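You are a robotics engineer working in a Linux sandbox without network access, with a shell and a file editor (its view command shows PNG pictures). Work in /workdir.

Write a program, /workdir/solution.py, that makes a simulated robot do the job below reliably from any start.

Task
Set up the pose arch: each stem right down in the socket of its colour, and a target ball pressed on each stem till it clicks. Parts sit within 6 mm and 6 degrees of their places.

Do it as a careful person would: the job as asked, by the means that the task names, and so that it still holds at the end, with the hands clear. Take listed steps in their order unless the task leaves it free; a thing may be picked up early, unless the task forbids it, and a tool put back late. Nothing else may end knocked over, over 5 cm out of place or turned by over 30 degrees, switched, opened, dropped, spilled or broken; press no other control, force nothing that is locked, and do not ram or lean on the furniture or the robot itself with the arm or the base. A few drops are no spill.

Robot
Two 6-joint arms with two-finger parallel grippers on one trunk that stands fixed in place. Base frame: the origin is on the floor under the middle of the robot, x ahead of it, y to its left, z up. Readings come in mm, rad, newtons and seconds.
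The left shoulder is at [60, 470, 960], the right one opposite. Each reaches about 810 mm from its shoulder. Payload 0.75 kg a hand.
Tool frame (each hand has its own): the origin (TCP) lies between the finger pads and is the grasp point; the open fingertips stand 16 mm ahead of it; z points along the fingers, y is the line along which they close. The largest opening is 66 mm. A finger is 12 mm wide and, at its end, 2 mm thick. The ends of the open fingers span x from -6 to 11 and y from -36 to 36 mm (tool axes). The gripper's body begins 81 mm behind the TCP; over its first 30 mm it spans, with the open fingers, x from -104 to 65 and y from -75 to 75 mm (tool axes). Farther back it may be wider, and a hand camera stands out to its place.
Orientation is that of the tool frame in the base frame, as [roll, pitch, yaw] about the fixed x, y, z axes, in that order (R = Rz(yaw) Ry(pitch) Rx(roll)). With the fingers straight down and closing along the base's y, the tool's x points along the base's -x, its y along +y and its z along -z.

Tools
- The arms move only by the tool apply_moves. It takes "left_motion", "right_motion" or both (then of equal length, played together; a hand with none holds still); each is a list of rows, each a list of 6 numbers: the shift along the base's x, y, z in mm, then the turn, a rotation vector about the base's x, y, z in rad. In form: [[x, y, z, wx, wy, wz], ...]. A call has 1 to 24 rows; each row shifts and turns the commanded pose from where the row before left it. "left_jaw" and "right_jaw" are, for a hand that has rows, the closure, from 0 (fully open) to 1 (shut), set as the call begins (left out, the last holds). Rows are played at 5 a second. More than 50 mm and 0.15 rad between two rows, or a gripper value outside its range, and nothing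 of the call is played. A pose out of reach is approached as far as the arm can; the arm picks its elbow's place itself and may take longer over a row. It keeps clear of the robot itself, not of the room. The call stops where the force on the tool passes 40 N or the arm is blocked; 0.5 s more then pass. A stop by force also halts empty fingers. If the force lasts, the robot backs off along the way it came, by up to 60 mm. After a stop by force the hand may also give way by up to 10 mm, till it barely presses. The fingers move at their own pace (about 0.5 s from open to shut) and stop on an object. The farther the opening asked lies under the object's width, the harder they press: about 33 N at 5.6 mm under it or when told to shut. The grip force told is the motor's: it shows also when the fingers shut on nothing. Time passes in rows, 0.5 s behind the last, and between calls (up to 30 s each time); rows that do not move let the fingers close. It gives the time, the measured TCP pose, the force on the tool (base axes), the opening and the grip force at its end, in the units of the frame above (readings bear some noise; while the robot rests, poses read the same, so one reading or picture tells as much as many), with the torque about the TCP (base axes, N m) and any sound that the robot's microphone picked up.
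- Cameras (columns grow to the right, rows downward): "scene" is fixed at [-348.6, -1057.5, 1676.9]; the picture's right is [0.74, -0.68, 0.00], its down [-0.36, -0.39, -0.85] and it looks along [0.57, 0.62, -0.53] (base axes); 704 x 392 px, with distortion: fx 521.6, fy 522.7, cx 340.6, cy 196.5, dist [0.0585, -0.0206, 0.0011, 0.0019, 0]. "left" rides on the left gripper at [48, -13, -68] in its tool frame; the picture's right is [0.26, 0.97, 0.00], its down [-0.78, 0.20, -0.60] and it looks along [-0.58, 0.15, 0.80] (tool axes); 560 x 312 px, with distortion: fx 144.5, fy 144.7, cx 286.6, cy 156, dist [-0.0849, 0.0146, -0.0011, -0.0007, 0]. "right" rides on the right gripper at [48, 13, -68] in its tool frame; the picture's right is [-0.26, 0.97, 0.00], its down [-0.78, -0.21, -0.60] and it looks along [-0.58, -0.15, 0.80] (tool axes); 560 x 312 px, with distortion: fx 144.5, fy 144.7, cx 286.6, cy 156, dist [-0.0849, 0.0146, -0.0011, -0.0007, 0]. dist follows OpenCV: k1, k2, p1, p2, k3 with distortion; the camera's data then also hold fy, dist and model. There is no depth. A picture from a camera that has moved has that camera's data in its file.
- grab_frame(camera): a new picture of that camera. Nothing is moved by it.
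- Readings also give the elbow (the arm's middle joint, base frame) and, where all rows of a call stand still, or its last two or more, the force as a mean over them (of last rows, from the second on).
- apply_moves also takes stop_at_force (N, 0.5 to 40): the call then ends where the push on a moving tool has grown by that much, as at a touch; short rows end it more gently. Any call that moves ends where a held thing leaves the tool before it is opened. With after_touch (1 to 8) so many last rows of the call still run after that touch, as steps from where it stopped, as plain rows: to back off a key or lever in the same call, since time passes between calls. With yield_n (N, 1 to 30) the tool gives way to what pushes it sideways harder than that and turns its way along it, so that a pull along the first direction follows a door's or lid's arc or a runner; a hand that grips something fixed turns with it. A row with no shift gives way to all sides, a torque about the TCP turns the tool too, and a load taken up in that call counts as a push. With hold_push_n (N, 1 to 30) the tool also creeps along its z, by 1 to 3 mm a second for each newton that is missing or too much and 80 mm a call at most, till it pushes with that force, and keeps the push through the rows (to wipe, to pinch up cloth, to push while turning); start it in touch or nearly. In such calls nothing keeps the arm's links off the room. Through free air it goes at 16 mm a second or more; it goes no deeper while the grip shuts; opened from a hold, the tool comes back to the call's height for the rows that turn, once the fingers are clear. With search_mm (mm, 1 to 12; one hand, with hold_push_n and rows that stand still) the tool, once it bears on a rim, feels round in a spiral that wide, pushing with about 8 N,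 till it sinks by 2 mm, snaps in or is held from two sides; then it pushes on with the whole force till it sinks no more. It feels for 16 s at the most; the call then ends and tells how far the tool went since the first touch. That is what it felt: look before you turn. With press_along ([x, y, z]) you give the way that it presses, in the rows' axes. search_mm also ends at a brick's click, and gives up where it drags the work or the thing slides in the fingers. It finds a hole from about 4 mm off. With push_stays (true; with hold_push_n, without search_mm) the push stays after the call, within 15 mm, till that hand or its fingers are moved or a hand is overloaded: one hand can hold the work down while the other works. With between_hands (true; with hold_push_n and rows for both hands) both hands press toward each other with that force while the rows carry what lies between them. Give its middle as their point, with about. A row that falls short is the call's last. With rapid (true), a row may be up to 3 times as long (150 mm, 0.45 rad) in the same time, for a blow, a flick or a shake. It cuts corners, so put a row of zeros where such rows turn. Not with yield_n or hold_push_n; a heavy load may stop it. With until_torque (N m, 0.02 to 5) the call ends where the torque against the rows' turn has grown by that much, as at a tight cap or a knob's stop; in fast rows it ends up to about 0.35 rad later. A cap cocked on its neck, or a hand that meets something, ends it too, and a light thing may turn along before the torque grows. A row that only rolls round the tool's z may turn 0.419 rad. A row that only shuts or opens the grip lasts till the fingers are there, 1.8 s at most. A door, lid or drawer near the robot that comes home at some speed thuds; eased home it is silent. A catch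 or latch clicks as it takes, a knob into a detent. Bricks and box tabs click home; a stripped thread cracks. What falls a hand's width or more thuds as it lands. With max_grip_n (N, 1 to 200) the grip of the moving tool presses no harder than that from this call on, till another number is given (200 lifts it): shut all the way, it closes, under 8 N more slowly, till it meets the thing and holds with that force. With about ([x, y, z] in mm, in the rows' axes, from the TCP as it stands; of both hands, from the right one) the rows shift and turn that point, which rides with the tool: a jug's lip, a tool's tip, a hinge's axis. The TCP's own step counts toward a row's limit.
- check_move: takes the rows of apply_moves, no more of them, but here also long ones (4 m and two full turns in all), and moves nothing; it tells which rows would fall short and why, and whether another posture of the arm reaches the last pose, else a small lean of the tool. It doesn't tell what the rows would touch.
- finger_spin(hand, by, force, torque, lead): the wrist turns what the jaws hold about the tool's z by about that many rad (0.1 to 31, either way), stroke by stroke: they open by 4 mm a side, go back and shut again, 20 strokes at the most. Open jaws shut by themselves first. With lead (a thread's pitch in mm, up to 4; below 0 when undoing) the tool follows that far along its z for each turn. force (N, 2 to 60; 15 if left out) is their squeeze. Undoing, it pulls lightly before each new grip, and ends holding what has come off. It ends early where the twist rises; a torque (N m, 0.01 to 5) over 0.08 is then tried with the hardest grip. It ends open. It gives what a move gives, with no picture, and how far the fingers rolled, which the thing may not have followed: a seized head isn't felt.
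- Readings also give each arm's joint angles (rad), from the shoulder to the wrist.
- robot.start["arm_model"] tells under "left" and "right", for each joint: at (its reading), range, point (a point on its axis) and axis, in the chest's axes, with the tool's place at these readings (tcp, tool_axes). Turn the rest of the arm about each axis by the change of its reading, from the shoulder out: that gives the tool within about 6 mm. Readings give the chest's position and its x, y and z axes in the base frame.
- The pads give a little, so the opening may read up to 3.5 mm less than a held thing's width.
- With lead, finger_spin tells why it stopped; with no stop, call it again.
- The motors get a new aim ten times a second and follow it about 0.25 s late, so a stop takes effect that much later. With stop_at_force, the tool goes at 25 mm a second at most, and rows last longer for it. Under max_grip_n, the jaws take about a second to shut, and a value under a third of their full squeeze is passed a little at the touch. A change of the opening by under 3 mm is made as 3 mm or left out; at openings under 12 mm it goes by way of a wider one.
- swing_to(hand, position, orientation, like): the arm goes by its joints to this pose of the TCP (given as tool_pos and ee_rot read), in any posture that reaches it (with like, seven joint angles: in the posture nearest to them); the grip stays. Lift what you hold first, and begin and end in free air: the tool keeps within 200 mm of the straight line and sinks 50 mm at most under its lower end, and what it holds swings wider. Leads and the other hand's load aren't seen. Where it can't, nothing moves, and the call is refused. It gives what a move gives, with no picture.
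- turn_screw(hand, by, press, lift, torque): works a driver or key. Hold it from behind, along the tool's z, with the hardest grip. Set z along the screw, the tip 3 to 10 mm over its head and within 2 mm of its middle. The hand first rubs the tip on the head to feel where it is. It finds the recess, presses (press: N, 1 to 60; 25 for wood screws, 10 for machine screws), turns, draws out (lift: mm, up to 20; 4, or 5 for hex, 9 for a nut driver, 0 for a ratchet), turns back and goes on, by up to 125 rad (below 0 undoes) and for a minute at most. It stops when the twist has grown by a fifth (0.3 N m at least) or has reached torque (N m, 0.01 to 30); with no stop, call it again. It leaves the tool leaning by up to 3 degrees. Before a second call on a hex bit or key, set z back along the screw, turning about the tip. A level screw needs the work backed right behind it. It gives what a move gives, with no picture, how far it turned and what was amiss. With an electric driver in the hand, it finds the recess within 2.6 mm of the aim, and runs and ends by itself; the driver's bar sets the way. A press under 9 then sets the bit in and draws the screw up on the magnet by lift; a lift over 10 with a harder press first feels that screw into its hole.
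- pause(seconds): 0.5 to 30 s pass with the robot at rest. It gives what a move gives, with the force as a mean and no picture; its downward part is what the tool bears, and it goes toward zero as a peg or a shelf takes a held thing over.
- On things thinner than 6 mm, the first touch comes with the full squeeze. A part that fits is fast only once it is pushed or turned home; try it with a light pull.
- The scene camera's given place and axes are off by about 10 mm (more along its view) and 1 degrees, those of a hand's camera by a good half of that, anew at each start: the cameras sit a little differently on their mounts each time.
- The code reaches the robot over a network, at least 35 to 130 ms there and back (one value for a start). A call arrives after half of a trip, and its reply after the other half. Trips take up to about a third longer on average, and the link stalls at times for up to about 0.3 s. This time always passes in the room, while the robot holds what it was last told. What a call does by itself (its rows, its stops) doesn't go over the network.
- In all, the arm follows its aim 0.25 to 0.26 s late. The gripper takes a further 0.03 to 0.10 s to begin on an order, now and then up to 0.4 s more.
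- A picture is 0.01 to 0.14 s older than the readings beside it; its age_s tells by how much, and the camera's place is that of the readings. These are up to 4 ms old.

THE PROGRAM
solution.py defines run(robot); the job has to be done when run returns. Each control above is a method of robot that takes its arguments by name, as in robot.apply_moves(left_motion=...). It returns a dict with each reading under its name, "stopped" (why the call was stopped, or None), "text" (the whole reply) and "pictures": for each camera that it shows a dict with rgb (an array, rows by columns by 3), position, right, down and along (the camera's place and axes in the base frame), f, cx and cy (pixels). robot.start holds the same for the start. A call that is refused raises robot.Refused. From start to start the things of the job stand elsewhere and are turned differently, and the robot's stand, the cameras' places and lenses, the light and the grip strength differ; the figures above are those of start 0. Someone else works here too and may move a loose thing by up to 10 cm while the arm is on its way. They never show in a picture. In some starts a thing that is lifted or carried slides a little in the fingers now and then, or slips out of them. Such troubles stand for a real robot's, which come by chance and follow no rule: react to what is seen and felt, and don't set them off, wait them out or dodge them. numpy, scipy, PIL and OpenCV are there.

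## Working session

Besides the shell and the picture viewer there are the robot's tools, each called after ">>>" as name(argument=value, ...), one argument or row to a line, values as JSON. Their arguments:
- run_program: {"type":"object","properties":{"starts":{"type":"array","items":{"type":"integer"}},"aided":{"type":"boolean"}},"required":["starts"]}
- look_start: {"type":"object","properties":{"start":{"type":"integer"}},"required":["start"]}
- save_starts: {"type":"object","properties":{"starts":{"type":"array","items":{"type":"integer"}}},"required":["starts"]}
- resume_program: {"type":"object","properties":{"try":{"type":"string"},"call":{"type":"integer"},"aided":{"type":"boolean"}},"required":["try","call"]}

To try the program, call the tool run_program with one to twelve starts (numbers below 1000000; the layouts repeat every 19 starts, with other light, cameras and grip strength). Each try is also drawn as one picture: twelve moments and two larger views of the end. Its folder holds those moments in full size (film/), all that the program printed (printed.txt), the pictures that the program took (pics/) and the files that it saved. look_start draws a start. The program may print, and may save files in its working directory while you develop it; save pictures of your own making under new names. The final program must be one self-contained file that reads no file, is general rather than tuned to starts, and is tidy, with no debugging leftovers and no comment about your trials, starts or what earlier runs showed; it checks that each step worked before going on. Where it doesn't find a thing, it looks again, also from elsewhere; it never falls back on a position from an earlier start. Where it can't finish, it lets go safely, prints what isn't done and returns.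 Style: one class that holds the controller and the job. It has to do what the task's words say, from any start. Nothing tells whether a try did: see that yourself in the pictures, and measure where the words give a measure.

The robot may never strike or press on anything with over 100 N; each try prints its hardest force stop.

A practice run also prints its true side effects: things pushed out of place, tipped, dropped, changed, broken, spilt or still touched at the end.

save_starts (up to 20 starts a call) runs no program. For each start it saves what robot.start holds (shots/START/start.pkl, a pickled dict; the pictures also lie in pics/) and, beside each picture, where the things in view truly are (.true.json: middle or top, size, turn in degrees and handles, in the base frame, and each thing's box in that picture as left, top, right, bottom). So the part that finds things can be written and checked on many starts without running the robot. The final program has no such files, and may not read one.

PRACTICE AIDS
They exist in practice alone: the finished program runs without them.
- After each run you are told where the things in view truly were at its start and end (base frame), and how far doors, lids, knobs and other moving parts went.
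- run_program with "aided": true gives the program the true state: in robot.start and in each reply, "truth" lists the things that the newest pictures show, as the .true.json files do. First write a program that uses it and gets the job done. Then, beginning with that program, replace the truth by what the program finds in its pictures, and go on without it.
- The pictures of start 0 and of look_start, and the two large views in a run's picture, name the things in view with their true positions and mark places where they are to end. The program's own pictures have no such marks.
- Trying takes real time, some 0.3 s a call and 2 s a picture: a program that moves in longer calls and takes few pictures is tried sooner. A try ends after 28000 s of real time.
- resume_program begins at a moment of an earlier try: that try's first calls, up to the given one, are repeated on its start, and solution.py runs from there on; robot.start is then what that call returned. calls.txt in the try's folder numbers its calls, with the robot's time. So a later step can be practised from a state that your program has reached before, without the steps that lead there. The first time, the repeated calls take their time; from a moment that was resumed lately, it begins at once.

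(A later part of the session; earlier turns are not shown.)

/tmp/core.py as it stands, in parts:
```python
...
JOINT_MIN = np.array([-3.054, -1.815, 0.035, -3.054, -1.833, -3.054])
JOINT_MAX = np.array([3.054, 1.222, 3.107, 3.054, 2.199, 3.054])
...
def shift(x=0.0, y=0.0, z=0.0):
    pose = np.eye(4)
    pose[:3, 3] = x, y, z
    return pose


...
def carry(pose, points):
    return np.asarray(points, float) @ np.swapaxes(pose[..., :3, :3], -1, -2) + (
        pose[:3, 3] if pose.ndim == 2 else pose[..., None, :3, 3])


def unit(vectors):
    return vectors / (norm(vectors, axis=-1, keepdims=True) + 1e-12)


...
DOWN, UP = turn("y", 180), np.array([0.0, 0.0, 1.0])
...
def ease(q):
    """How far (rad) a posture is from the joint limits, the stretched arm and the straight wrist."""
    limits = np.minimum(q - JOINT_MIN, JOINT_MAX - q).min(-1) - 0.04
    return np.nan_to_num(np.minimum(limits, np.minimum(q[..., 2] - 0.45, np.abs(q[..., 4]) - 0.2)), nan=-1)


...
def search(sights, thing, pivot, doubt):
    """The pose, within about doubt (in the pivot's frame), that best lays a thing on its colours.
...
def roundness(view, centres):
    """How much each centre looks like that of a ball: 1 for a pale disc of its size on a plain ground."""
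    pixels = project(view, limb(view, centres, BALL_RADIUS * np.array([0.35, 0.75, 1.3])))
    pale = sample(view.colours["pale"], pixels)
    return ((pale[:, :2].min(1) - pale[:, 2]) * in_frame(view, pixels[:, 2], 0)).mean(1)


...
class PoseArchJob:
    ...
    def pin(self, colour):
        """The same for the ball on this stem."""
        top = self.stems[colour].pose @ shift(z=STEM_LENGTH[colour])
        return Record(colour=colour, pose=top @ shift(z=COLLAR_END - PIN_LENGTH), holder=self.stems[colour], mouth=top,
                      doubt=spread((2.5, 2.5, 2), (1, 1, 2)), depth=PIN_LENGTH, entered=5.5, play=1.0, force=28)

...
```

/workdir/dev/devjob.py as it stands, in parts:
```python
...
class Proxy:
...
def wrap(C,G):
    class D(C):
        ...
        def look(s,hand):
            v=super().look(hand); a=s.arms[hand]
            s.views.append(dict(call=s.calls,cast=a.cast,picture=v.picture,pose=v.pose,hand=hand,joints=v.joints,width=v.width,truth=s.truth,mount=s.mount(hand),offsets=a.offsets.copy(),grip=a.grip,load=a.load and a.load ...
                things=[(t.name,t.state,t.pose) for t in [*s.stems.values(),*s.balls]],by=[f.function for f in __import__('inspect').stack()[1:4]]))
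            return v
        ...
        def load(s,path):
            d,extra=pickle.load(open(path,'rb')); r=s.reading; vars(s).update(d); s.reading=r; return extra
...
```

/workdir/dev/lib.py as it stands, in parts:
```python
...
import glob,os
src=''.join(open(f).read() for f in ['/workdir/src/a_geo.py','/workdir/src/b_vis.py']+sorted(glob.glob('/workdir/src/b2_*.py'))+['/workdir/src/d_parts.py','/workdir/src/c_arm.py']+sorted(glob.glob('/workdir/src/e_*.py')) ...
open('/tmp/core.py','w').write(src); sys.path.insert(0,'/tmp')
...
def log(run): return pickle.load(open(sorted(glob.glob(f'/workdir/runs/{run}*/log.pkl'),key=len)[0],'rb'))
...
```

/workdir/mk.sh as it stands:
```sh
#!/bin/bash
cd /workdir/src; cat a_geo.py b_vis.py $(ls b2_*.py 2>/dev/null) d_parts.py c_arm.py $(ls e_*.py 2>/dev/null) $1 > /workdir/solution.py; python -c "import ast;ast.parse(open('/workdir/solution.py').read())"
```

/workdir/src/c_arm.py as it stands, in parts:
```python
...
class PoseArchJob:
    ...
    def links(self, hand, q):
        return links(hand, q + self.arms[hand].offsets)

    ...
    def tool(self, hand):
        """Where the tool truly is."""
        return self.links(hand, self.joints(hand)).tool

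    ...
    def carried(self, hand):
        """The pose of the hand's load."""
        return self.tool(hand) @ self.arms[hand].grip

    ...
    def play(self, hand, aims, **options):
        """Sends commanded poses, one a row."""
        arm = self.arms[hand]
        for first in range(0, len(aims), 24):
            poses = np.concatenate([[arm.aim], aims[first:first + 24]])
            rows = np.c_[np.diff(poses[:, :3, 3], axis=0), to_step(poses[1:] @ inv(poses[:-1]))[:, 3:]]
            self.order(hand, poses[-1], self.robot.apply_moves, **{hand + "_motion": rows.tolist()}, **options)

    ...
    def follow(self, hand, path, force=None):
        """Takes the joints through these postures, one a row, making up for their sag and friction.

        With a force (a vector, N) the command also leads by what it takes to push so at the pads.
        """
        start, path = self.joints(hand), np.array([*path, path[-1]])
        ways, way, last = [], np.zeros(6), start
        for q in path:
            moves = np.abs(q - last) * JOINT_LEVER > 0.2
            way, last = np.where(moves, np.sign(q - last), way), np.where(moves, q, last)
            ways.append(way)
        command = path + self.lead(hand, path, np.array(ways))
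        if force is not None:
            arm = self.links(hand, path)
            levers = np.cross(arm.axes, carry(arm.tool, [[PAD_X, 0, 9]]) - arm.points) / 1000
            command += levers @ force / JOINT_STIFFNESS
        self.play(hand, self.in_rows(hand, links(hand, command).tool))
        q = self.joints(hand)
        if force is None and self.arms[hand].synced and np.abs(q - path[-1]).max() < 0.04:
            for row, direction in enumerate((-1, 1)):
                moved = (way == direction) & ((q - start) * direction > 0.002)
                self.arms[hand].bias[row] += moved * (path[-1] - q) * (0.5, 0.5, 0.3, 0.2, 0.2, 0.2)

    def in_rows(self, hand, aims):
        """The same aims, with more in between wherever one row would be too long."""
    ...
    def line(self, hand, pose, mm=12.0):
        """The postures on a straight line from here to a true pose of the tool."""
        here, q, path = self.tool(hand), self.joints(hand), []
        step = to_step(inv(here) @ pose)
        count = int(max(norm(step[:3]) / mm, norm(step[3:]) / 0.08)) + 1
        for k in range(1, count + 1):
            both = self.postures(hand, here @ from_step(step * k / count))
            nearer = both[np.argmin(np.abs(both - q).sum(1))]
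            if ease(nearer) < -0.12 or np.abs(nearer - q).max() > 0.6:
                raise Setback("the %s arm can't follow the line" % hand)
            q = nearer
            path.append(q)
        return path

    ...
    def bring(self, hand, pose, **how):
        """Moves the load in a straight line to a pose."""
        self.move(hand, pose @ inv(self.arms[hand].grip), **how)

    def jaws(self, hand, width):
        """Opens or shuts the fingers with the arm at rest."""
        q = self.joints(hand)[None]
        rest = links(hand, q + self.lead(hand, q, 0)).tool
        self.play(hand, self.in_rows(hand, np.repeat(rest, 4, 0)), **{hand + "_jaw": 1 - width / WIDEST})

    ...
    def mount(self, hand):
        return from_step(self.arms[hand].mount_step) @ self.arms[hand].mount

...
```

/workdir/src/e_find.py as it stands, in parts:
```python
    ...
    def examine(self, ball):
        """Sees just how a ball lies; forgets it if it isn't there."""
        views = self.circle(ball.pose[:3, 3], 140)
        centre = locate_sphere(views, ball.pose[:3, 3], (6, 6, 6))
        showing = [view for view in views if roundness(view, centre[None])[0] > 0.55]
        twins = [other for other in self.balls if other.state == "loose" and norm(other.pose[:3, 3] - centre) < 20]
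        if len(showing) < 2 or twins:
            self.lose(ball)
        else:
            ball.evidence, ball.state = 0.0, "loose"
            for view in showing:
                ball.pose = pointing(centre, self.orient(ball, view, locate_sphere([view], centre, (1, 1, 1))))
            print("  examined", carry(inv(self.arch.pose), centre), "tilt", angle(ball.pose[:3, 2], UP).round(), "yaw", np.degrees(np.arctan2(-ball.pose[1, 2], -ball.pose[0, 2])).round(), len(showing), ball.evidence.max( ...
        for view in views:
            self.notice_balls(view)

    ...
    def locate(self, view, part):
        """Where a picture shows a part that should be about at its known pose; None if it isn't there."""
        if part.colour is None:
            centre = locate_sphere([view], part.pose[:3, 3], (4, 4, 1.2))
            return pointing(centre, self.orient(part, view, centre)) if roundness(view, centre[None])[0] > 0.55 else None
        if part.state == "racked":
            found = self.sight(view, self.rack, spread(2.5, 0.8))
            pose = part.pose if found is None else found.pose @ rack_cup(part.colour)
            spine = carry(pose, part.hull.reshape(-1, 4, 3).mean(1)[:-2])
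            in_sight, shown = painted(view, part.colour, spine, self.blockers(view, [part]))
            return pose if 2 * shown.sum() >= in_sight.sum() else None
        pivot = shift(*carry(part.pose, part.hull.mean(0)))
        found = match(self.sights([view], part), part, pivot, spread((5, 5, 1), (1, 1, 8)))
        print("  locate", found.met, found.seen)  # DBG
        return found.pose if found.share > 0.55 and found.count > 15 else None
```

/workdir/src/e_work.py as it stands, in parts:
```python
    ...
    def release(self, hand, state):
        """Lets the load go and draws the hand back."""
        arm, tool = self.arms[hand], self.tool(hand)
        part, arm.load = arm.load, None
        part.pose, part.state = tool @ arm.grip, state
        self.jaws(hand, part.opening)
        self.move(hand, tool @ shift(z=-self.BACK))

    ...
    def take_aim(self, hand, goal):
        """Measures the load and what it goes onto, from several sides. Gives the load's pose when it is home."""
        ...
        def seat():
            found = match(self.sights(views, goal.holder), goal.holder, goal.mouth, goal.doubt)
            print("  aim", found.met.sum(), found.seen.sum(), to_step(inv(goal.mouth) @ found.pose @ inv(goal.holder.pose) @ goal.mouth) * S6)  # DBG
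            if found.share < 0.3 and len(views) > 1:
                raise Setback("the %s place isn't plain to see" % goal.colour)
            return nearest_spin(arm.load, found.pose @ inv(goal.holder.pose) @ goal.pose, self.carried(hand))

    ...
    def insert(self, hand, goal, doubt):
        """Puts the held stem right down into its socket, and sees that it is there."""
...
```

View /workdir/v/a.png

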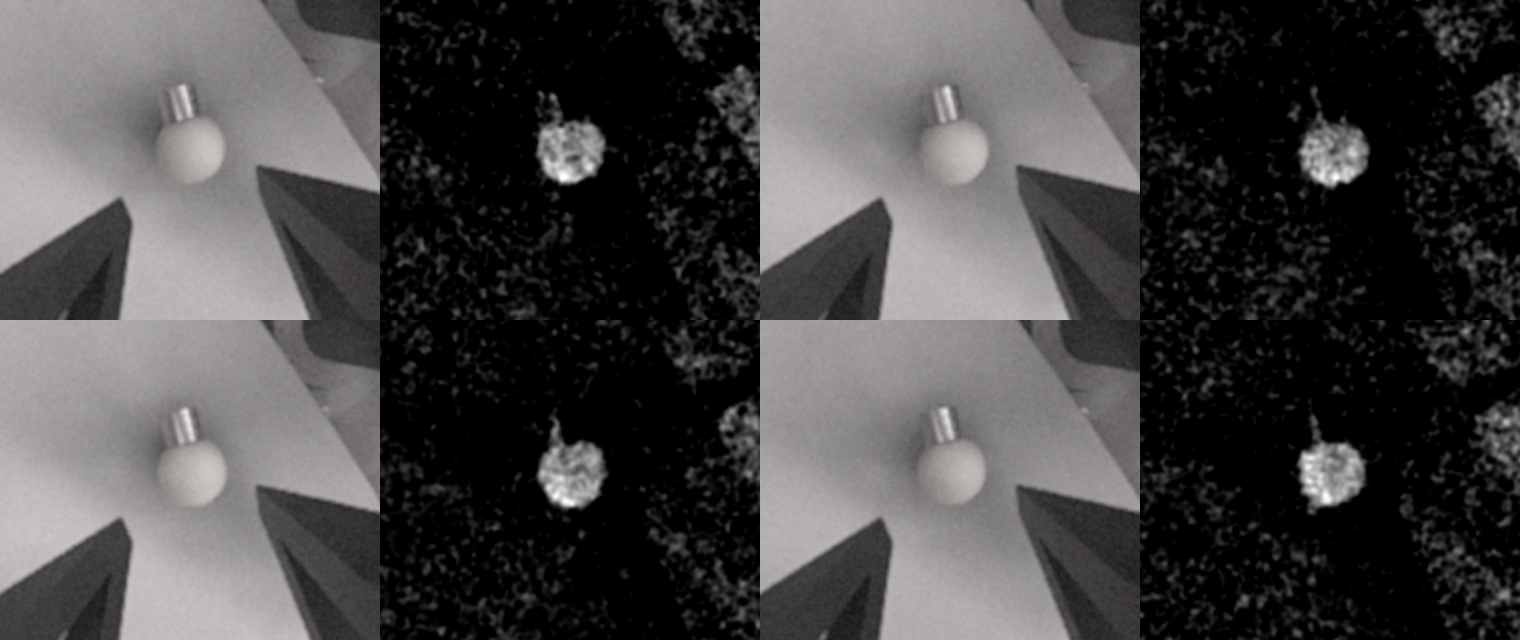

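```bash
cd /workdir; for r in 021_start1 021_start11; do echo $r; grep -E "PECK|seated|crowned|SLID|^lay|^[a-z]" runs/$r/printed.txt | grep -v -E "^take|things near|^left|^right|^t |leaflet|plate" | cut -c1-110; done
```

```text
021_start1
  PECK green right stem 0 in aim 0.00 0.00 at 0.02 0.27 z -0.77 slope 0.99 75
  seated [35.  6.] [46. 12.] [ 0.24  0.92  1.12  1.69  0.59 -0.35]
  PECK yellow left stem 0 in aim -0.00 -0.00 at 0.43 0.17 z 0.69 slope 0.89 112
  seated [30. 10.] [35. 12.] [-0.14  0.5   1.17  1.35 -0.06 -0.78]
  grip 0.75 [ 0.72 -0.13  0.52 -0.09 -3.11  0.04] SLID
  PECK red left stem 0 miss aim -0.00 0.00 at -1.59 -0.66 z 24.82 slope 0.92 140
  PECK red left stem 1 in aim 0.49 0.08 at -0.66 -1.75 z 0.14 slope 0.92 156
  seated [16. 11.] [21. 12.] [-0.04  0.32  0.18 -0.83  0.1  -0.1 ]
lay purple stem left [-215.      0.     12.4  -127.29  127.29    0.  ] 171
  grip 0.71 [ 3.58  0.23  1.59  0.37 -7.7   0.11] SLID
  PECK purple right stem 0 in aim -0.00 -0.00 at -1.52 0.19 z -2.66 slope 0.89 222
  seated [17.  4.] [20. 13.] [ 0.09  0.15  0.66  0.07  0.32 -0.21]
  grip 0.84 [ 0.21  0.28  0.18 -0.09 -2.41  0.58] SLID
  PECK blue right stem 0 in aim 0.00 -0.00 at -0.76 -0.25 z 1.40 slope 0.96 259
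  seated [28. 13.] [35. 14.] [ 0.17  0.33  0.31  1.71  0.46 -0.34]
  PECK green right ball 0 miss aim -0.00 -0.00 at 0.07 0.31 z 9.25 slope 0.13 322
  PECK green right ball 1 in aim -1.03 -0.09 at -1.52 -0.58 z 0.40 slope 0.13 332
  crowned [19. 31. 20.] [38. 33. 28.] [ 0.41 -0.09  0.61 -0.07 -0.93 -1.28]
  PECK blue right ball 0 miss aim 0.00 0.00 at -0.45 1.23 z 10.08 slope 0.11 369
  PECK blue right ball 1 miss aim 0.49 -0.08 at -0.12 0.42 z 10.15 slope 0.11 377
  PECK blue right ball 2 miss aim 0.99 -0.16 at 0.31 0.71 z 10.22 slope 0.11 385
  PECK blue right ball 3 miss aim 1.23 -0.20 at -0.08 0.31 z 9.99 slope 0.11 391
  PECK blue right ball 4 miss aim 1.48 -0.24 at 0.62 0.03 z 10.25 slope 0.11 396
  PECK blue right ball 5 miss aim -1.56 -0.26 at -2.05 0.97 z 9.77 slope 0.11 404
  PECK blue right ball 6 miss aim 2.01 -0.07 at 1.65 0.48 z 10.17 slope 0.11 411
  PECK blue right ball 7 miss aim -1.35 -0.54 at -2.18 -0.25 z 9.95 slope 0.11 418
  PECK blue right ball 0 miss aim 0.00 0.00 at -0.65 1.04 z 10.04 slope 0.11 434
  PECK blue right ball 1 miss aim 0.74 -0.11 at 0.01 0.65 z 9.85 slope 0.11 441
  PECK blue right ball 2 miss aim 1.48 -0.22 at 0.84 0.82 z 10.08 slope 0.11 448
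  PECK blue right ball 3 miss aim 1.73 -0.25 at 1.16 1.20 z 10.05 slope 0.11 454
  PECK blue right ball 4 miss aim 1.70 -0.50 at 0.40 0.36 z 10.08 slope 0.11 460
  PECK blue right ball 5 miss aim -1.56 -0.28 at -2.21 0.59 z 10.07 slope 0.11 466
  PECK blue right ball 6 miss aim 2.23 -0.33 at 2.00 0.47 z 9.91 slope 0.11 475
  PECK blue right ball 7 miss aim -0.85 -0.63 at -1.23 -0.05 z 10.13 slope 0.11 482
lay ball right [-218.5   -41.06   26.62  -76.37  132.28   20.46] 484
  PECK yellow right ball 0 miss aim 0.00 -0.00 at 0.32 1.83 z 9.89 slope 0.11 703
  PECK yellow right ball 1 miss aim 0.00 -0.00 at -0.57 -0.62 z 10.03 slope 0.11 710
  PECK yellow right ball 2 miss aim 0.78 0.14 at 0.85 1.24 z 9.91 slope 0.11 715
  PECK yellow right ball 3 miss aim 0.74 -0.11 at 0.30 0.61 z 10.13 slope 0.11 722
  PECK yellow right ball 4 miss aim 1.48 -0.21 at 1.60 0.57 z 10.00 slope 0.11 729
  PECK yellow right ball 5 in aim -1.48 0.21 at -1.76 0.02 z 0.65 slope 0.11 741
  crowned [39. 29. 19.] [43. 33. 26.] [ 0.19 -0.25  1.07  0.35 -0.83  1.01]
  PECK purple right ball 0 miss aim -0.00 0.00 at -1.91 -2.49 z 8.72 slope 0.15 772
  PECK purple right ball 1 miss aim -0.00 0.00 at -1.68 -1.70 z 8.56 slope 0.15 779
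  PECK purple right ball 2 miss aim -0.00 0.00 at -1.68 -2.18 z 8.63 slope 0.15 784
  PECK purple right ball 3 miss aim -0.00 0.00 at -1.45 -1.97 z 8.57 slope 0.15 789
  PECK purple right ball 4 miss aim -0.00 0.00 at -1.59 -2.11 z 8.45 slope 0.15 798
  PECK purple right ball 5 in aim -0.00 0.00 at -1.22 -1.23 z -0.82 slope 0.15 809
  crowned [16. 30. 18.] [20. 32. 25.] [ 3.59 -0.24  2.55  0.03  0.13 -0.79]
lay ball right [-208.94   31.5    26.62 -161.15   43.18   43.18] 824
  PECK red right ball 0 miss aim 0.00 0.00 at 4.70 -1.31 z 10.43 slope -0.09 872
  PECK red right ball 1 miss aim 0.00 0.00 at 2.30 0.80 z 9.22 slope -0.09 885
  PECK red right ball 2 in aim -0.24 0.05 at 0.40 -0.83 z 0.11 slope -0.09 897
  crowned [29. 29. 16.] [31. 34. 28.] [ 2.06  0.99  2.41 -0.13 -0.19 -0.43]
  PECK blue right ball 0 miss aim 0.00 0.00 at -0.05 0.87 z 9.83 slope 0.15 937
  PECK blue right ball 1 miss aim 0.46 -0.32 at 0.77 1.17 z 9.72 slope 0.15 943
  PECK blue right ball 2 miss aim -0.04 -0.25 at 0.40 1.89 z 9.70 slope 0.15 950
  PECK blue right ball 3 miss aim -0.04 -0.25 at -0.07 0.69 z 9.78 slope 0.15 955
  PECK blue right ball 4 miss aim 0.95 -0.39 at 1.55 0.45 z 9.64 slope 0.15 960
  PECK blue right ball 5 miss aim -0.81 -0.39 at -1.06 1.30 z 9.65 slope 0.15 965
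  PECK blue right ball 6 miss aim -0.57 -0.42 at -0.79 0.78 z 9.50 slope 0.15 970
  PECK blue right ball 7 miss aim -0.07 -0.49 at 0.00 0.34 z 9.54 slope 0.15 977
  PECK blue right ball 0 miss aim 0.00 0.00 at -0.37 1.46 z 9.39 slope 0.14 993
  PECK blue right ball 1 miss aim 0.49 -0.08 at 0.90 1.90 z 9.39 slope 0.14 1001
  PECK blue right ball 2 miss aim 0.21 -0.29 at 0.02 0.74 z 9.43 slope 0.14 1007
  PECK blue right ball 3 miss aim 1.23 -0.19 at 1.30 0.66 z 9.68 slope 0.14 1014
  PECK blue right ball 4 in aim -1.31 -0.30 at -1.44 -0.02 z 0.32 slope 0.14 1026
  crowned [39. 31. 19.] [41. 35. 29.] [ 0.19 -2.61  1.13 -0.79 -1.66 -0.93]
021_start11
  PECK green left stem 0 in aim 0.00 0.00 at 0.16 -0.38 z 0.07 slope 0.96 76
  seated [40. 11.] [45. 11.] [ 0.14 -0.35 -0.12 -0.07  0.56  0.32]
  PECK yellow left stem 0 in aim 0.00 -0.00 at 0.91 -0.04 z 0.58 slope 1.12 112
  seated [25.  8.] [31. 11.] [-0.13  0.05  0.12  1.4  -0.9  -0.55]
  PECK red left stem 0 miss aim 0.00 0.00 at -0.43 0.58 z 24.73 slope 1.10 145
  PECK red left stem 1 miss aim -2.26 -0.12 at -2.24 0.63 z 25.26 slope 1.10 155
  PECK red left stem 2 miss aim 1.03 -0.08 at 0.82 1.24 z 25.94 slope 1.10 163
  PECK red left stem 3 miss aim -2.71 -0.45 at -1.36 0.20 z 24.77 slope 1.10 173
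  PECK red left stem 4 miss aim 1.07 -0.33 at 1.86 0.60 z 28.20 slope 1.10 178
  PECK red left stem 5 miss aim -3.21 -0.53 at -3.23 0.61 z 26.91 slope 1.10 192
  PECK red left stem 6 miss aim 0.61 -0.66 at -0.06 0.35 z 25.19 slope 1.10 200
  PECK red left stem 7 miss aim -2.88 -0.98 at -4.40 0.46 z 28.44 slope 1.10 207
  PECK red left stem 0 miss aim -0.00 -0.00 at -0.09 0.34 z 24.93 slope 1.11 226
  PECK red left stem 1 miss aim -2.55 0.06 at -1.40 0.49 z 25.20 slope 1.11 233
  PECK red left stem 2 miss aim -3.00 -0.27 at -1.70 0.54 z 25.30 slope 1.11 241
  PECK red left stem 3 miss aim -3.24 -0.32 at -1.89 0.78 z 25.35 slope 1.11 250
  PECK red left stem 4 in aim -3.20 -0.56 at -2.87 -0.71 z 0.31 slope 1.11 266
  seated [18. 14.] [24. 16.] [0.01 0.02 0.27 1.03 0.3  0.15]
lay purple stem left [-135.      0.     12.4   173.88   46.59   -0.  ] 277
  PECK purple right stem 0 in aim 0.00 0.00 at -0.11 0.40 z 0.18 slope 0.88 325
  seated [29.  7.] [33.  8.] [ 0.07 -0.1  -0.93  0.65  0.22 -0.71]
  PECK blue left stem 0 in aim -0.00 0.00 at -0.31 -0.29 z -0.43 slope 0.99 368
  seated [26. 12.] [32. 13.] [ 0.13 -0.43 -0.1   0.3   0.11  0.25]
  PECK green left ball 0 in aim -0.00 -0.00 at 0.08 0.39 z -1.13 slope -0.39 435
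  crowned [24. 28. 22.] [27. 31. 27.] [ 0.77 -0.1   1.23 -0.09  0.04 -0.56]
  PECK blue right ball 0 miss aim 0.00 -0.00 at -0.98 1.43 z 8.38 slope 0.38 469
  PECK blue right ball 1 miss aim -0.25 0.02 at -2.25 2.56 z 8.38 slope 0.38 476
  PECK blue right ball 2 miss aim -0.25 0.02 at -1.48 2.42 z 8.60 slope 0.38 484
  PECK blue right ball 3 miss aim -0.25 0.02 at -0.87 1.17 z 8.60 slope 0.38 493
  PECK blue right ball 4 miss aim -0.02 -0.25 at -0.80 1.74 z 8.54 slope 0.38 502
  PECK blue right ball 5 miss aim -0.02 -0.25 at -0.96 1.77 z 8.58 slope 0.38 508
  PECK blue right ball 6 miss aim -0.02 -0.25 at -0.51 2.23 z 8.61 slope 0.38 518
  PECK blue right ball 7 miss aim -0.02 -0.25 at -0.76 1.35 z 8.71 slope 0.38 524
  PECK blue right ball 0 miss aim -0.00 -0.00 at -0.28 1.84 z 8.67 slope 0.36 541
  PECK blue right ball 1 miss aim -0.52 -0.21 at -2.15 1.97 z 8.80 slope 0.36 550
  PECK blue right ball 2 miss aim -0.52 -0.21 at -1.45 1.05 z 8.49 slope 0.36 558
  PECK blue right ball 3 miss aim -0.02 -0.25 at -1.09 1.14 z 8.39 slope 0.36 565
  PECK blue right ball 4 miss aim -0.02 -0.25 at -1.15 1.01 z 8.41 slope 0.36 573
  PECK blue right ball 5 in aim 0.23 -0.27 at -0.18 0.34 z -1.10 slope 0.36 592
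  crowned [35. 29. 20.] [39. 32. 26.] [-0.52 -1.05  0.74  0.61 -0.76 -1.45]
lay ball right [-208.94  -66.5    26.62  161.15   43.18  -43.18] 606
  PECK yellow left ball 0 miss aim 0.00 0.00 at -0.07 -0.88 z 8.82 slope 0.10 649
  PECK yellow left ball 1 miss aim -0.04 0.25 at -0.23 -0.52 z 8.63 slope 0.10 655
  PECK yellow left ball 2 miss aim 0.99 0.15 at 0.10 -1.54 z 8.96 slope 0.10 662
  PECK yellow left ball 3 miss aim 0.99 0.15 at 1.19 -0.52 z 9.11 slope 0.10 668
  PECK yellow left ball 4 miss aim -1.31 0.31 at -1.65 -0.96 z 8.47 slope 0.10 673
  PECK yellow left ball 5 in aim -0.82 0.38 at -1.14 0.20 z -0.68 slope 0.10 689
  crowned [44. 28. 20.] [44. 33. 25.] [ 0.2   2.32  1.34  0.93 -1.37  1.58]
  PECK purple right ball 0 in aim -0.00 -0.00 at 0.15 0.01 z -0.95 slope 0.18 726
  crowned [14. 24. 16.] [18. 30. 23.] [ 3.14 -0.42  1.16  0.35  0.33 -0.51]
lay ball right [-208.    -70.     26.62 -173.88   -0.     46.59] 740
  PECK red left ball 0 miss aim 0.00 0.00 at -0.58 -1.03 z 8.95 slope 0.13 780
  PECK red left ball 1 miss aim 0.25 0.04 at -0.47 -0.76 z 8.93 slope 0.13 788
  PECK red left ball 2 miss aim 0.74 0.11 at -0.15 -1.28 z 9.14 slope 0.13 796
  PECK red left ball 3 miss aim 0.74 0.11 at 0.34 -0.32 z 9.20 slope 0.13 804
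  PECK red left ball 4 miss aim -1.31 0.31 at -1.73 -0.70 z 8.76 slope 0.13 810
  PECK red left ball 5 miss aim 1.24 0.19 at 0.73 -1.60 z 9.00 slope 0.13 817
  PECK red left ball 6 miss aim 1.48 0.23 at 1.38 -1.43 z 9.51 slope 0.13 824
  PECK red left ball 7 miss aim 1.20 0.44 at 0.80 -0.24 z 9.10 slope 0.13 835
  PECK red left ball 0 in aim 0.00 -0.00 at -0.77 0.23 z -0.30 slope 0.09 860
  crowned [17. 32. 20.] [20. 34. 25.] [ 2.59  0.29  0.95 -0.05  0.87 -0.14]
```

```bash
cd /workdir; sed -n '/^take red stem left/,/seated/p' runs/021_start11/printed.txt | cut -c1-120 | head -120
```

```text
take red stem left [  46.84    0.     49.84   -0.   -135.01   -0.  ] [-0.66  0.69  1.6   0.57  1.45 -2.47] 115
  change [ 1.62  0.36 -1.02  0.1  -0.03  0.31]
  width 11.0 33.1
  grip 0.87 [ 0.26  0.01  0.29  0.12 -0.8  -0.25] 
  aim 94.0 103.0 [-0.06  1.56  0.3  -0.07  0.1  -0.32]
  grip 0.84 [ 0.01  0.16  0.06 -0.08  0.55 -0.04] 
  aim 320.0 350.0 [ 0.16  1.38  0.18 -0.11  0.11 -0.21]
  aim 443.0 476.0 [ 0.22  1.4   0.09 -0.09  0.06 -0.23]
   push 2.5 0 [ 0.09  0.01 31.61] 3.4
   push 2.5 0 [ 0.39  0.8  30.77] 4.1
   push 4.5 0 [ 0.27  0.18 26.65] 1.9
   push 2.5 0 [ 0.39  0.64 24.95] 5.6
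   push 2.5 0 [ 0.33  0.65 24.87] 4.7
   push 4.5 0 [ 0.49  0.53 24.73] 7.6
  PECK red left stem 0 miss aim 0.00 0.00 at -0.43 0.58 z 24.73 slope 1.10 145
   push 2.5 0 [ 0.98  0.01 29.98] 3.4
   push 2.5 0 [-0.02  1.24 28.74] 3.4
   push 2.5 0 [ 0.78  0.59 28.54] 3.4
   push 4.5 0 [ 0.06  0.68 26.33] 3.4
   push 2.5 0 [-0.14  0.73 26.03] 4.7
   push 4.5 0 [-0.68  0.42 25.26] 5.2
  PECK red left stem 1 miss aim -2.26 -0.12 at -2.24 0.63 z 25.26 slope 1.10 155
   push 2.5 0 [ 0.1   0.18 30.96] 3.9
   push 4.5 0 [-0.22  0.89 26.99] 4.1
   push 2.5 0 [-0.01  1.34 26.68] 3.0
   push 4.5 0 [ 0.43  1.47 25.94] 6.3
  PECK red left stem 2 miss aim 1.03 -0.08 at 0.82 1.24 z 25.94 slope 1.10 163
   push 2.5 0 [-0.4  -0.37 29.36] 3.9
   push 2.5 0 [-0.11  0.   27.54] 3.4
   push 2.5 0 [-1.12 -0.03 26.09] 4.3
   push 2.5 0 [-1.46  0.49 24.99] 6.0
   push 2.5 0 [-1.44  0.41 24.85] 4.0
   push 4.5 0 [-1.34  0.47 24.77] 6.9
  PECK red left stem 3 miss aim -2.71 -0.45 at -1.36 0.20 z 24.77 slope 1.10 173
   push 2.5 0 [-0.84  0.14 29.27] 2.8
   push 2.5 0 [-0.94  0.79 28.38] 3.7
   push 4.5 0 [-1.18  1.27 28.2 ] 5.5
  PECK red left stem 4 miss aim 1.07 -0.33 at 1.86 0.60 z 28.20 slope 1.10 178
   push 2.5 0 [-0.03  0.9  30.  ] 4.3
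   push 4.5 0 [-0.25  0.8  27.85] 2.8
   push 2.5 0 [-0.16  1.13 27.63] 3.5
   push 4.5 0 [-0.8   1.51 26.91] 5.7
  PECK red left stem 5 miss aim -3.21 -0.53 at -3.23 0.61 z 26.91 slope 1.10 192
   push 2.5 0 [ 0.07  0.53 30.31] 1.4
   push 4.5 0 [ 0.84  1.12 28.58] 2.7
   push 2.5 0 [ 0.46  1.03 28.18] 4.5
   push 4.5 0 [ 0.32  0.71 26.08] 2.9
   push 2.5 0 [ 0.5   1.11 25.41] 3.9
   push 4.5 0 [ 0.57  1.11 25.19] 4.4
  PECK red left stem 6 miss aim 0.61 -0.66 at -0.06 0.35 z 25.19 slope 1.10 200
   push 2.5 0 [ 0.61  1.12 30.15] 3.5
   push 4.5 0 [ 1.65  1.67 28.89] 4.0
   push 2.5 0 [ 1.27  1.67 28.49] 2.2
   push 4.5 0 [ 1.17  1.82 28.44] 6.6
  PECK red left stem 7 miss aim -2.88 -0.98 at -4.40 0.46 z 28.44 slope 1.10 207
  aim 78.0 103.0 [ 0.12 -2.37  0.24  0.7   0.19 -0.13]
  grip 0.83 [-0.05  0.1   0.01 -0.24  0.15  0.08] 
  aim 316.0 345.0 [ 0.3   1.19 -0.2  -0.13  0.05 -0.23]
  aim 440.0 473.0 [ 0.27  1.22 -0.04 -0.08  0.04 -0.22]
   push 2.5 0 [-1.25  0.36 31.69] 2.6
   push 2.5 0 [-0.51 -0.01 29.  ] 3.1
   push 2.5 0 [-0.26 -0.15 27.02] 3.7
   push 2.5 0 [-0.68  0.18 25.76] 5.4
   push 2.5 0 [ 0.03  0.35 24.99] 5.5
   push 4.5 0 [ 0.19  0.54 24.93] 6.4
  PECK red left stem 0 miss aim -0.00 -0.00 at -0.09 0.34 z 24.93 slope 1.11 226
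   push 2.5 0 [ 0.35  0.82 29.21] 2.2
   push 2.5 0 [ 0.1   0.29 27.58] 2.9
   push 2.5 0 [-0.95  0.21 25.69] 2.7
   push 2.5 0 [-1.21  0.23 25.28] 6.2
   push 4.5 0 [-1.19  0.41 25.2 ] 8.4
  PECK red left stem 1 miss aim -2.55 0.06 at -1.40 0.49 z 25.20 slope 1.11 233
   push 2.5 0 [-1.   -0.49 29.69] 3.2
   push 2.5 0 [-0.58 -0.3  27.9 ] 3.5
   push 2.5 0 [-1.11  0.29 26.17] 3.3
   push 2.5 0 [-1.42  0.58 25.47] 2.8
   push 4.5 0 [-1.54  0.75 25.3 ] 6.3
  PECK red left stem 2 miss aim -3.00 -0.27 at -1.70 0.54 z 25.30 slope 1.11 241
   push 2.5 0 [-0.78 -0.34 29.37] 2.5
   push 2.5 0 [-0.78  0.41 27.59] 3.2
   push 2.5 0 [-1.38  0.83 25.59] 3.7
   push 2.5 0 [-1.52  0.85 25.48] 6.4
   push 4.5 0 [-1.59  0.93 25.35] 7.0
  PECK red left stem 3 miss aim -3.24 -0.32 at -1.89 0.78 z 25.35 slope 1.11 250
   push 2.5 0 [-0.3  -0.2  27.58] 2.7
   push 2.5 0 [-1.88 -0.19 25.29] 2.8
   push 2.5 0 [-2.19  0.35 23.91] 3.7
   push 2.5 0 [-2.26  0.12 22.83] 4.4
   push 2.5 0 [-2.19  0.49 21.91] 4.8
   push 10.0 0 [-2.17  0.53 11.94] 5.4
   push 10.0 0 [-2.44  0.25  1.84] 4.1
   push 3.0 0 [-2.39  0.47  0.59] 5.7
   push 3.0 0 [-2.3   0.46  0.54] 5.5
   push 3.0 4 [-2.18  0.49  0.45] 12.0
   push 3.0 8 [-1.98  0.56  0.31] 16.6
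  PECK red left stem 4 in aim -3.20 -0.56 at -2.87 -0.71 z 0.31 slope 1.11 266
  seated [18. 14.] [24. 16.] [0.01 0.02 0.27 1.03 0.3  0.15]
```

```bash
cd /workdir; cat > /tmp/t8.py <<'E'
import re,sys,numpy as np
np.set_printoptions(precision=2,suppress=True,linewidth=200)
for run in sys.argv[1:]:
    P=[]
    for l in open(f'/workdir/runs/{run}/printed.txt'):
        if l.startswith('   push'): P.append([float(x) for x in re.search(r'\[(.*)\]',l).group(1).split()])
        if 'PECK' in l:
            w=l.split(); P=np.array(P)
            if w[3]=='ball':
                aim=np.array([float(w[7]),float(w[8])]); at=np.array([float(w[10]),float(w[11])])
                if w[5]=='miss':
                    a,b=P[-2,:2],at-aim
                    # sight frame is (along, across=cross(sight,UP)) : a reflection
                    th=np.arctan2(a[1],a[0])+np.arctan2(b[1],b[0]); R=np.array([[np.cos(th),np.sin(th)],[np.sin(th),-np.cos(th)]])
                    print(w[1],w[2],w[4],'aim',aim,' '.join('(%.1f %.1f %.1f)'%(*(R@p[:2]+aim),p[2]) for p in P))
                else:
                    ref=min(P,key=lambda p:abs(p[2]-7.8)); a,b=ref[:2],at-aim
                    th=np.arctan2(a[1],a[0])+np.arctan2(b[1],b[0]); R=np.array([[np.cos(th),np.sin(th)],[np.sin(th),-np.cos(th)]])
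                    print(w[1],w[2],w[4],'aim',aim,'IN',' '.join('(%.1f %.1f %.1f)'%(*(R@p[:2]+aim),p[2]) for p in P[:6]))
            P=[]
E
python /tmp/t8.py 021_start1 021_start11
```

```text
green right 0 aim [-0. -0.] (0.5 0.2 11.6) (0.4 -0.1 9.5) (0.1 0.3 9.4) (-0.1 0.7 9.2)
green right 1 aim [-1.03 -0.09] IN (-1.5 -0.6 8.2) (-1.0 -0.6 4.7) (-1.3 0.0 2.1) (-1.5 0.6 1.9) (-1.5 0.4 1.6) (-1.5 0.2 1.5)
blue right 0 aim [0. 0.] (-0.3 0.4 11.6) (-0.3 -0.3 10.2) (-0.4 1.2 10.5) (-2.5 1.4 10.1)
blue right 1 aim [ 0.49 -0.08] (0.4 -0.1 13.0) (0.1 -0.6 11.6) (-0.2 -0.1 10.6) (-0.1 0.4 10.5) (-0.5 2.4 10.2)
blue right 2 aim [ 0.99 -0.16] (0.7 -0.7 12.4) (0.2 -1.1 10.7) (0.3 0.7 10.3) (-0.2 1.7 10.2)
blue right 3 aim [ 1.23 -0.2 ] (0.9 -1.0 11.7) (1.3 1.2 10.4) (-0.1 0.3 10.3) (-0.2 1.8 10.0)
blue right 4 aim [ 1.48 -0.24] (1.3 0.2 11.2) (0.6 0.0 10.5) (-0.1 0.8 10.2)
blue right 5 aim [-1.56 -0.26] (-1.5 -0.8 12.7) (-2.0 -0.4 11.6) (-2.2 -0.1 10.4) (-2.1 1.0 10.1) (-3.9 0.8 9.8)
blue right 6 aim [ 2.01 -0.07] (1.9 -0.1 12.5) (2.1 0.0 11.2) (1.6 0.5 10.5) (0.1 1.0 10.2)
blue right 7 aim [-1.35 -0.54] (-1.0 -1.0 12.3) (-1.5 -0.6 10.7) (-2.2 -0.3 10.3) (-2.5 1.0 9.9)
blue right 0 aim [0. 0.] (-0.3 -0.1 12.0) (-0.4 0.5 10.4) (-0.6 1.0 10.2) (-2.1 1.7 10.0)
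blue right 1 aim [ 0.74 -0.11] (0.2 -0.6 11.7) (0.1 0.5 10.4) (0.0 0.7 10.2) (-0.2 1.7 9.8)
blue right 2 aim [ 1.48 -0.22] (1.3 0.4 13.1) (0.9 0.6 10.4) (0.8 0.8 10.3) (-0.6 1.3 10.1)
blue right 3 aim [ 1.73 -0.25] (1.8 -0.3 12.0) (1.5 -0.9 10.7) (1.2 1.2 10.2) (-0.5 1.0 10.1)
blue right 4 aim [ 1.7 -0.5] (1.7 0.2 12.2) (1.6 -0.4 10.4) (0.4 0.4 10.3) (0.1 1.3 10.1)
blue right 5 aim [-1.56 -0.28] (-1.4 -1.0 11.5) (-1.5 -0.3 10.2) (-2.2 0.6 9.9) (-3.1 1.0 10.1)
blue right 6 aim [ 2.23 -0.33] (2.5 -0.5 12.9) (2.1 -1.2 10.7) (2.0 0.5 10.5) (0.2 0.4 9.9)
blue right 7 aim [-0.85 -0.63] (-1.0 -0.0 12.6) (-1.3 -0.9 11.1) (-1.2 -0.0 10.2) (-1.6 0.1 10.1)
yellow right 0 aim [ 0. -0.] (0.8 0.9 10.7) (0.3 1.8 10.1) (0.3 1.8 9.9)
yellow right 1 aim [ 0. -0.] (-0.2 0.2 11.7) (-0.2 0.0 10.2) (-0.6 -0.6 10.1) (-0.6 1.6 10.0)
yellow right 2 aim [0.78 0.14] (1.5 0.8 10.5) (0.9 1.2 10.2) (0.6 1.4 9.9)
yellow right 3 aim [ 0.74 -0.11] (1.4 0.6 11.3) (0.3 0.6 10.8) (0.4 0.4 10.1)
yellow right 4 aim [ 1.48 -0.21] (1.5 0.6 11.1) (1.7 0.7 10.1) (1.6 0.6 10.1) (1.5 0.8 10.0)
yellow right 5 aim [-1.48  0.21] IN (-1.6 1.1 10.9) (-1.6 0.9 9.2) (-1.8 0.0 6.7) (-1.7 -0.0 4.9) (-1.4 0.7 2.6) (-1.4 0.7 2.6)
purple right 0 aim [-0.  0.] (-0.4 -1.3 10.0) (-1.5 -2.3 8.5) (-1.9 -2.5 8.5) (-2.3 -2.4 8.7)
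purple right 1 aim [-0.  0.] (0.3 -0.9 10.1) (-0.4 -1.5 8.5) (-1.7 -1.7 8.6) (-2.3 -1.7 8.6)
purple right 2 aim [-0.  0.] (-0.2 -1.7 8.7) (-1.7 -2.2 8.6) (-2.8 -2.2 8.6)
purple right 3 aim [-0.  0.] (0.1 -1.6 8.9) (-1.4 -2.0 8.6) (-2.8 -2.6 8.6)
purple right 4 aim [-0.  0.] (-0.4 -1.3 9.6) (-1.5 -1.9 8.6) (-1.6 -2.1 8.6) (-2.5 -2.5 8.4)
purple right 5 aim [-0.  0.] IN (-0.1 -0.2 9.2) (-1.2 -1.2 8.4) (-0.3 0.5 4.6) (-1.0 -0.1 1.1) (-1.5 -0.1 1.1) (-1.0 0.4 0.8)
red right 0 aim [0. 0.] (4.3 -1.4 10.2) (4.7 -1.3 10.1) (5.7 -1.3 10.4)
red right 1 aim [0. 0.] (3.6 -0.7 9.8) (2.3 0.8 9.9) (6.0 1.1 9.2)
red right 2 aim [-0.24  0.05] IN (2.4 1.1 1.8) (3.0 -4.5 2.2) (-0.5 -1.2 2.0) (-1.9 -0.5 1.8) (-0.3 -5.6 1.1) (-3.8 -1.6 0.1)
blue right 0 aim [0. 0.] (-0.1 -0.3 11.5) (0.3 1.1 9.8) (-0.0 0.9 9.6) (0.2 2.9 9.8)
blue right 1 aim [ 0.46 -0.32] (0.4 0.2 10.3) (0.8 1.2 9.8) (0.9 2.5 9.7)
blue right 2 aim [-0.04 -0.25] (0.7 0.5 11.5) (0.2 1.3 10.1) (0.4 1.9 9.9) (0.2 2.0 9.7)
blue right 3 aim [-0.04 -0.25] (0.1 -0.3 10.3) (-0.1 0.7 9.8) (0.4 2.3 9.8)
blue right 4 aim [ 0.95 -0.39] (1.5 0.4 10.6) (1.6 0.5 9.9) (0.1 2.2 9.6)
blue right 5 aim [-0.81 -0.39] (-0.5 0.2 9.9) (-1.1 1.3 9.9) (-1.3 2.5 9.7)
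blue right 6 aim [-0.57 -0.42] (-0.5 -0.5 10.0) (-0.8 0.8 9.8) (-0.3 2.1 9.5)
blue right 7 aim [-0.07 -0.49] (0.5 0.1 10.0) (0.0 0.3 9.9) (0.0 1.7 9.5)
blue right 0 aim [0. 0.] (0.2 -0.1 11.1) (-0.6 0.5 9.8) (-0.4 1.5 9.7) (-0.1 2.7 9.4)
blue right 1 aim [ 0.49 -0.08] (-0.3 -0.3 11.2) (0.4 0.8 9.7) (0.9 1.9 9.5) (-0.2 2.7 9.4)
blue right 2 aim [ 0.21 -0.29] (-0.3 -0.6 10.6) (-0.1 0.3 9.7) (0.0 0.7 9.6) (-0.2 2.2 9.4)
blue right 3 aim [ 1.23 -0.19] (1.0 -0.1 9.9) (1.3 0.7 9.7) (-0.1 2.3 9.7)
blue right 4 aim [-1.31 -0.3 ] IN (-0.9 0.1 11.0) (-1.4 -0.0 8.4) (-1.2 0.3 6.7) (-1.3 -0.1 5.6) (-1.1 0.1 3.2) (-2.3 0.4 2.1)
green left 0 aim [-0. -0.] IN (-0.9 -0.3 10.4) (0.1 0.4 5.7) (-1.2 -0.8 2.5) (-0.9 -1.3 0.7) (-0.7 -0.9 0.7) (0.6 -0.2 0.1)
blue right 0 aim [ 0. -0.] (-0.9 -0.2 11.3) (-1.0 1.5 8.8) (-1.0 1.4 8.6) (-2.9 3.0 8.4)
blue right 1 aim [-0.25  0.02] (-0.8 1.2 8.8) (-2.3 2.6 8.5) (-2.4 2.6 8.4)
blue right 2 aim [-0.25  0.02] (-1.5 2.1 10.9) (-0.4 1.3 8.6) (-1.5 2.4 8.7) (-2.8 3.1 8.6)
blue right 3 aim [-0.25  0.02] (-1.2 1.0 11.0) (-0.9 1.1 9.2) (-0.9 1.2 8.8) (-2.2 3.3 8.6)
blue right 4 aim [-0.02 -0.25] (-0.3 0.3 9.7) (-0.2 0.3 8.7) (-0.8 1.7 8.7) (-2.1 3.2 8.5)
blue right 5 aim [-0.02 -0.25] (0.1 1.2 10.5) (-0.2 0.2 8.9) (-1.0 1.8 8.6) (-2.1 2.6 8.6)
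blue right 6 aim [-0.02 -0.25] (-0.5 1.5 10.6) (-0.0 1.0 9.1) (-0.5 2.2 8.9) (-1.5 3.2 8.6)
blue right 7 aim [-0.02 -0.25] (-0.1 0.7 10.6) (-0.7 0.9 8.9) (-0.8 1.3 8.8) (-1.3 3.3 8.7)
blue right 0 aim [-0. -0.] (0.6 -0.7 11.0) (0.1 1.5 9.2) (-0.3 1.8 8.9) (-1.7 2.7 8.7)
blue right 1 aim [-0.52 -0.21] (-0.3 -0.1 10.4) (-1.1 0.3 9.6) (-2.1 2.2 8.5) (-2.1 2.0 8.5) (-2.6 2.4 8.8)
blue right 2 aim [-0.52 -0.21] (-1.4 0.1 11.8) (-1.1 0.4 8.8) (-1.4 1.0 8.5) (-3.8 2.9 8.5)
blue right 3 aim [-0.02 -0.25] (-0.4 0.8 9.1) (-1.1 1.1 8.9) (-2.0 2.1 8.4)
blue right 4 aim [-0.02 -0.25] (-0.8 0.3 10.1) (-0.6 1.4 10.0) (-0.7 2.0 8.9) (-1.1 1.0 8.8) (-1.8 2.6 8.4)
blue right 5 aim [ 0.23 -0.27] IN (-0.5 0.5 11.2) (-0.8 1.0 11.2) (-0.5 0.2 8.6) (-0.2 0.3 7.5) (-0.8 0.2 6.9) (-1.2 1.5 3.7)
yellow left 0 aim [0. 0.] (0.3 1.6 11.5) (0.6 1.4 9.1) (-0.1 -0.9 9.0) (-0.0 -1.5 8.8)
yellow left 1 aim [-0.04  0.25] (-0.5 -0.0 9.0) (-0.2 -0.5 8.7) (-0.0 -1.1 8.6)
yellow left 2 aim [0.99 0.15] (1.3 0.7 9.4) (0.1 -1.5 9.0) (0.1 -1.9 9.0)
yellow left 3 aim [0.99 0.15] (1.1 -0.2 9.8) (1.2 -0.5 9.4) (0.3 -1.5 9.1)
yellow left 4 aim [-1.31  0.31] (-1.3 1.3 9.3) (-1.6 -1.0 8.8) (-1.5 -2.0 8.5)
yellow left 5 aim [-0.82  0.38] IN (-1.4 0.4 9.6) (-1.1 0.2 7.8) (-1.3 0.4 6.4) (-1.2 0.5 5.3) (-1.8 0.2 1.7) (-1.3 -0.4 1.8)
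purple right 0 aim [-0. -0.] IN (0.7 -0.9 10.9) (0.2 0.0 7.7) (0.1 -0.1 3.9) (-0.6 -0.8 2.0) (-1.3 -0.4 1.5) (-1.2 -0.1 1.0)
red left 0 aim [0. 0.] (-0.3 0.2 12.0) (0.5 -0.6 9.7) (-0.6 -1.0 8.8) (-2.2 -0.8 8.9)
red left 1 aim [0.25 0.04] (0.7 -1.4 10.9) (-0.0 -0.6 9.2) (-0.5 -0.8 9.1) (-1.4 -1.1 8.9)
red left 2 aim [0.74 0.11] (0.5 -1.1 9.3) (-0.2 -1.3 9.1) (-1.4 -1.1 9.1)
red left 3 aim [0.74 0.11] (-0.0 -0.0 12.6) (0.8 -0.4 9.4) (0.3 -0.3 9.3) (-0.9 -0.1 9.2)
red left 4 aim [-1.31  0.31] (-2.2 -0.7 10.8) (-1.3 -0.4 9.3) (-1.7 -0.7 9.3) (-2.9 -1.0 8.8)
red left 5 aim [1.24 0.19] (1.5 0.6 12.1) (0.8 -1.3 9.5) (0.7 -1.6 9.3) (-0.3 -1.8 9.0)
red left 6 aim [1.48 0.23] (0.5 -0.4 12.6) (0.9 -1.0 9.9) (1.4 -1.4 9.5) (1.1 -1.3 9.5)
red left 7 aim [1.2  0.44] (0.6 -0.3 12.7) (1.1 0.7 10.4) (0.8 -0.2 9.7) (-0.3 -0.2 9.1)
red left 0 aim [ 0. -0.] IN (-0.7 0.3 14.1) (-0.6 -0.6 11.9) (-0.6 -0.3 11.4) (-0.8 0.2 7.8) (-0.4 -0.2 6.3) (-0.6 0.3 5.5)
```

```bash
cd /workdir; cat > /tmp/ed.py <<'E'
def sub(f,a,b):
    f='/workdir/'+f; s=open(f).read(); assert s.count(a)==1,(f,a,s.count(a)); open(f,'w').write(s.replace(a,b))
E
python - <<'E'
import sys; sys.path.insert(0,'/tmp')
from ed import sub
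sub('src/e_find.py','roundness(view, centre[None])[0] > 0.55]','roundness(view, centre[None])[0] > 0.3]')
sub('src/e_find.py','if roundness(view, centre[None])[0] > 0.55 else None','if roundness(view, centre[None])[0] > 0.25 else None')
sub('src/e_work.py','''        """Lets the load go and draws the hand back."""
        arm, tool''','''        """Takes the push off, lets the load go and draws the hand back."""
        self.jaws(hand, 0)
        arm, tool''')
sub('src/c_arm.py','''        self.play(hand, self.in_rows(hand, links(hand, command).tool))
''','''        self.play(hand, self.in_rows(hand, links(hand, np.clip(command, JOINT_MIN + 0.01, JOINT_MAX - 0.01)).tool))
''')
sub('src/c_arm.py','''            if ease(nearer) < -0.12 or np.abs(nearer - q).max() > 0.6:''','''            if ease(nearer) < -0.12 or min(*nearer - JOINT_MIN, *JOINT_MAX - nearer) < 0 or np.abs(nearer - q).max() > 0.6:''')
sub('dev/devjob.py',"by=[f.function","bias={h:x.bias.copy() for h,x in s.arms.items()},arms={h:dict(vars(x),load=None,bias=x.bias.copy()) for h,x in s.arms.items()},plate=s.plate.pose,leaflet=s.leaflet.pose,crowned=set(s.crowned),by=[f.function")
open('/workdir/dev/devjob.py','a').write('''
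def resume(C,G,robot,run,call):
    import glob
    V,M=pickle.load(open(f'/workdir/runs/{run}/log.pkl','rb')); d=[v for v in V if v['call']==call][0]
    class R: pass
    r=R(); r.start=pickle.load(open(sorted(glob.glob('/workdir/shots/*/start.pkl'))[0],'rb')); r.Refused=robot.Refused
    J=wrap(C,G)(r); J.robot.r=robot; J.calls=call
    J.table=d['table']; J.arch.pose=d['arch']; J.rack.pose=d['rack']; shift=G['shift']
    J.plate.pose=d.get('plate',d['arch']@shift(-140,-280)); J.leaflet.pose=d.get('leaflet',d['arch']@shift(160,-50)); J.crowned=d.get('crowned',set())
    for h,a in J.arms.items():
        e=[v for v in V if v['call']<=call and v['hand']==h][-1]
        a.offsets,a.mount,a.cast,a.grip,a.synced=e['offsets'],e['mount'],e['cast'],e['grip'],True
        a.aim=G['links'](h,[m for m in M if m[0]<=call and m[1]==h][-1][4]).tool
        if 'arms' in d: vars(a).update(d['arms'][h])
    for n,s,p in d['things']:
        if n=='ball': b=G['new_ball'](np.zeros(3)); J.balls.append(b)
        else: b=J.stems[n.split()[0]]
        b.pose,b.state=p,s
        if s=='held': J.arms[d['hand']].load=b
    J.last_seen=d['arch'][:3,3]
    J.reading=robot.pause(seconds=0.5)
    return J,d
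''')
E
cat > src/z_t9.py <<'E'

import sys,pickle,time; sys.path.insert(0,'/workdir/dev')
from devjob import resume
S6=np.array([1,1,1,57.3,57.3,57.3])
def run(robot):
    J,d=resume(PoseArchJob,globals(),robot,'021_start1',CALL)
    hand=d['hand']; goal=J.pin('blue'); seat=J.take_aim(hand,goal)
    eye = carry(inv(seat) @ J.tool(hand), J.mount(hand)[:3, 3]); sight=unit(eye*(1,1,0)); cr=np.cross(sight,UP)
    def where():
        p=(inv(seat)@J.carried(hand))[:3,3]; return np.array([p@sight,p@cr,p[2]])
    def to(a,c,z):
        J.follow(hand,J.line(hand,seat@shift(*(a*sight+c*cr+z*UP))@inv(J.arms[hand].grip),2),np.zeros(3))
        t=[x['centre'] for x in J.truth if 'blue' in x['name']]
        print('cmd',a,c,z,'at',where(),'F',(seat[:3,2]@J.reading[hand+'_contact_force']).round(1)); return where()[2]
    for c in (0,-1.2,1.2):
        J.bring(hand,seat@shift(*(4*sight+c*cr+13*UP)),within=1.0)
        to(4,c,10)
        for a in (4,3,2,1,0,-1,-2,-3,-4,-5,-6,-7):
            if to(a,c,7.5)<7.9: return
E
python - <<'E'
import sys; sys.path.insert(0,'/workdir/dev')
from lib import *
V,M=log('021_start1'); print([(d['call'],d['by'][0]) for d in V if 330<d['call']<440])
E
```

```text
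[(335, 'press'), (339, 'take'), (352, 'take'), (357, 'take_aim'), (359, 'take_aim'), (361, 'take_aim'), (364, 'take_aim'), (422, 'take_aim'), (424, 'take_aim'), (426, 'take_aim'), (429, 'take_aim')]
```

```bash
cd /workdir; sed -i 's/CALL/357/' src/z_t9.py; ./mk.sh z_t9.py
```

```text
(no output)
```

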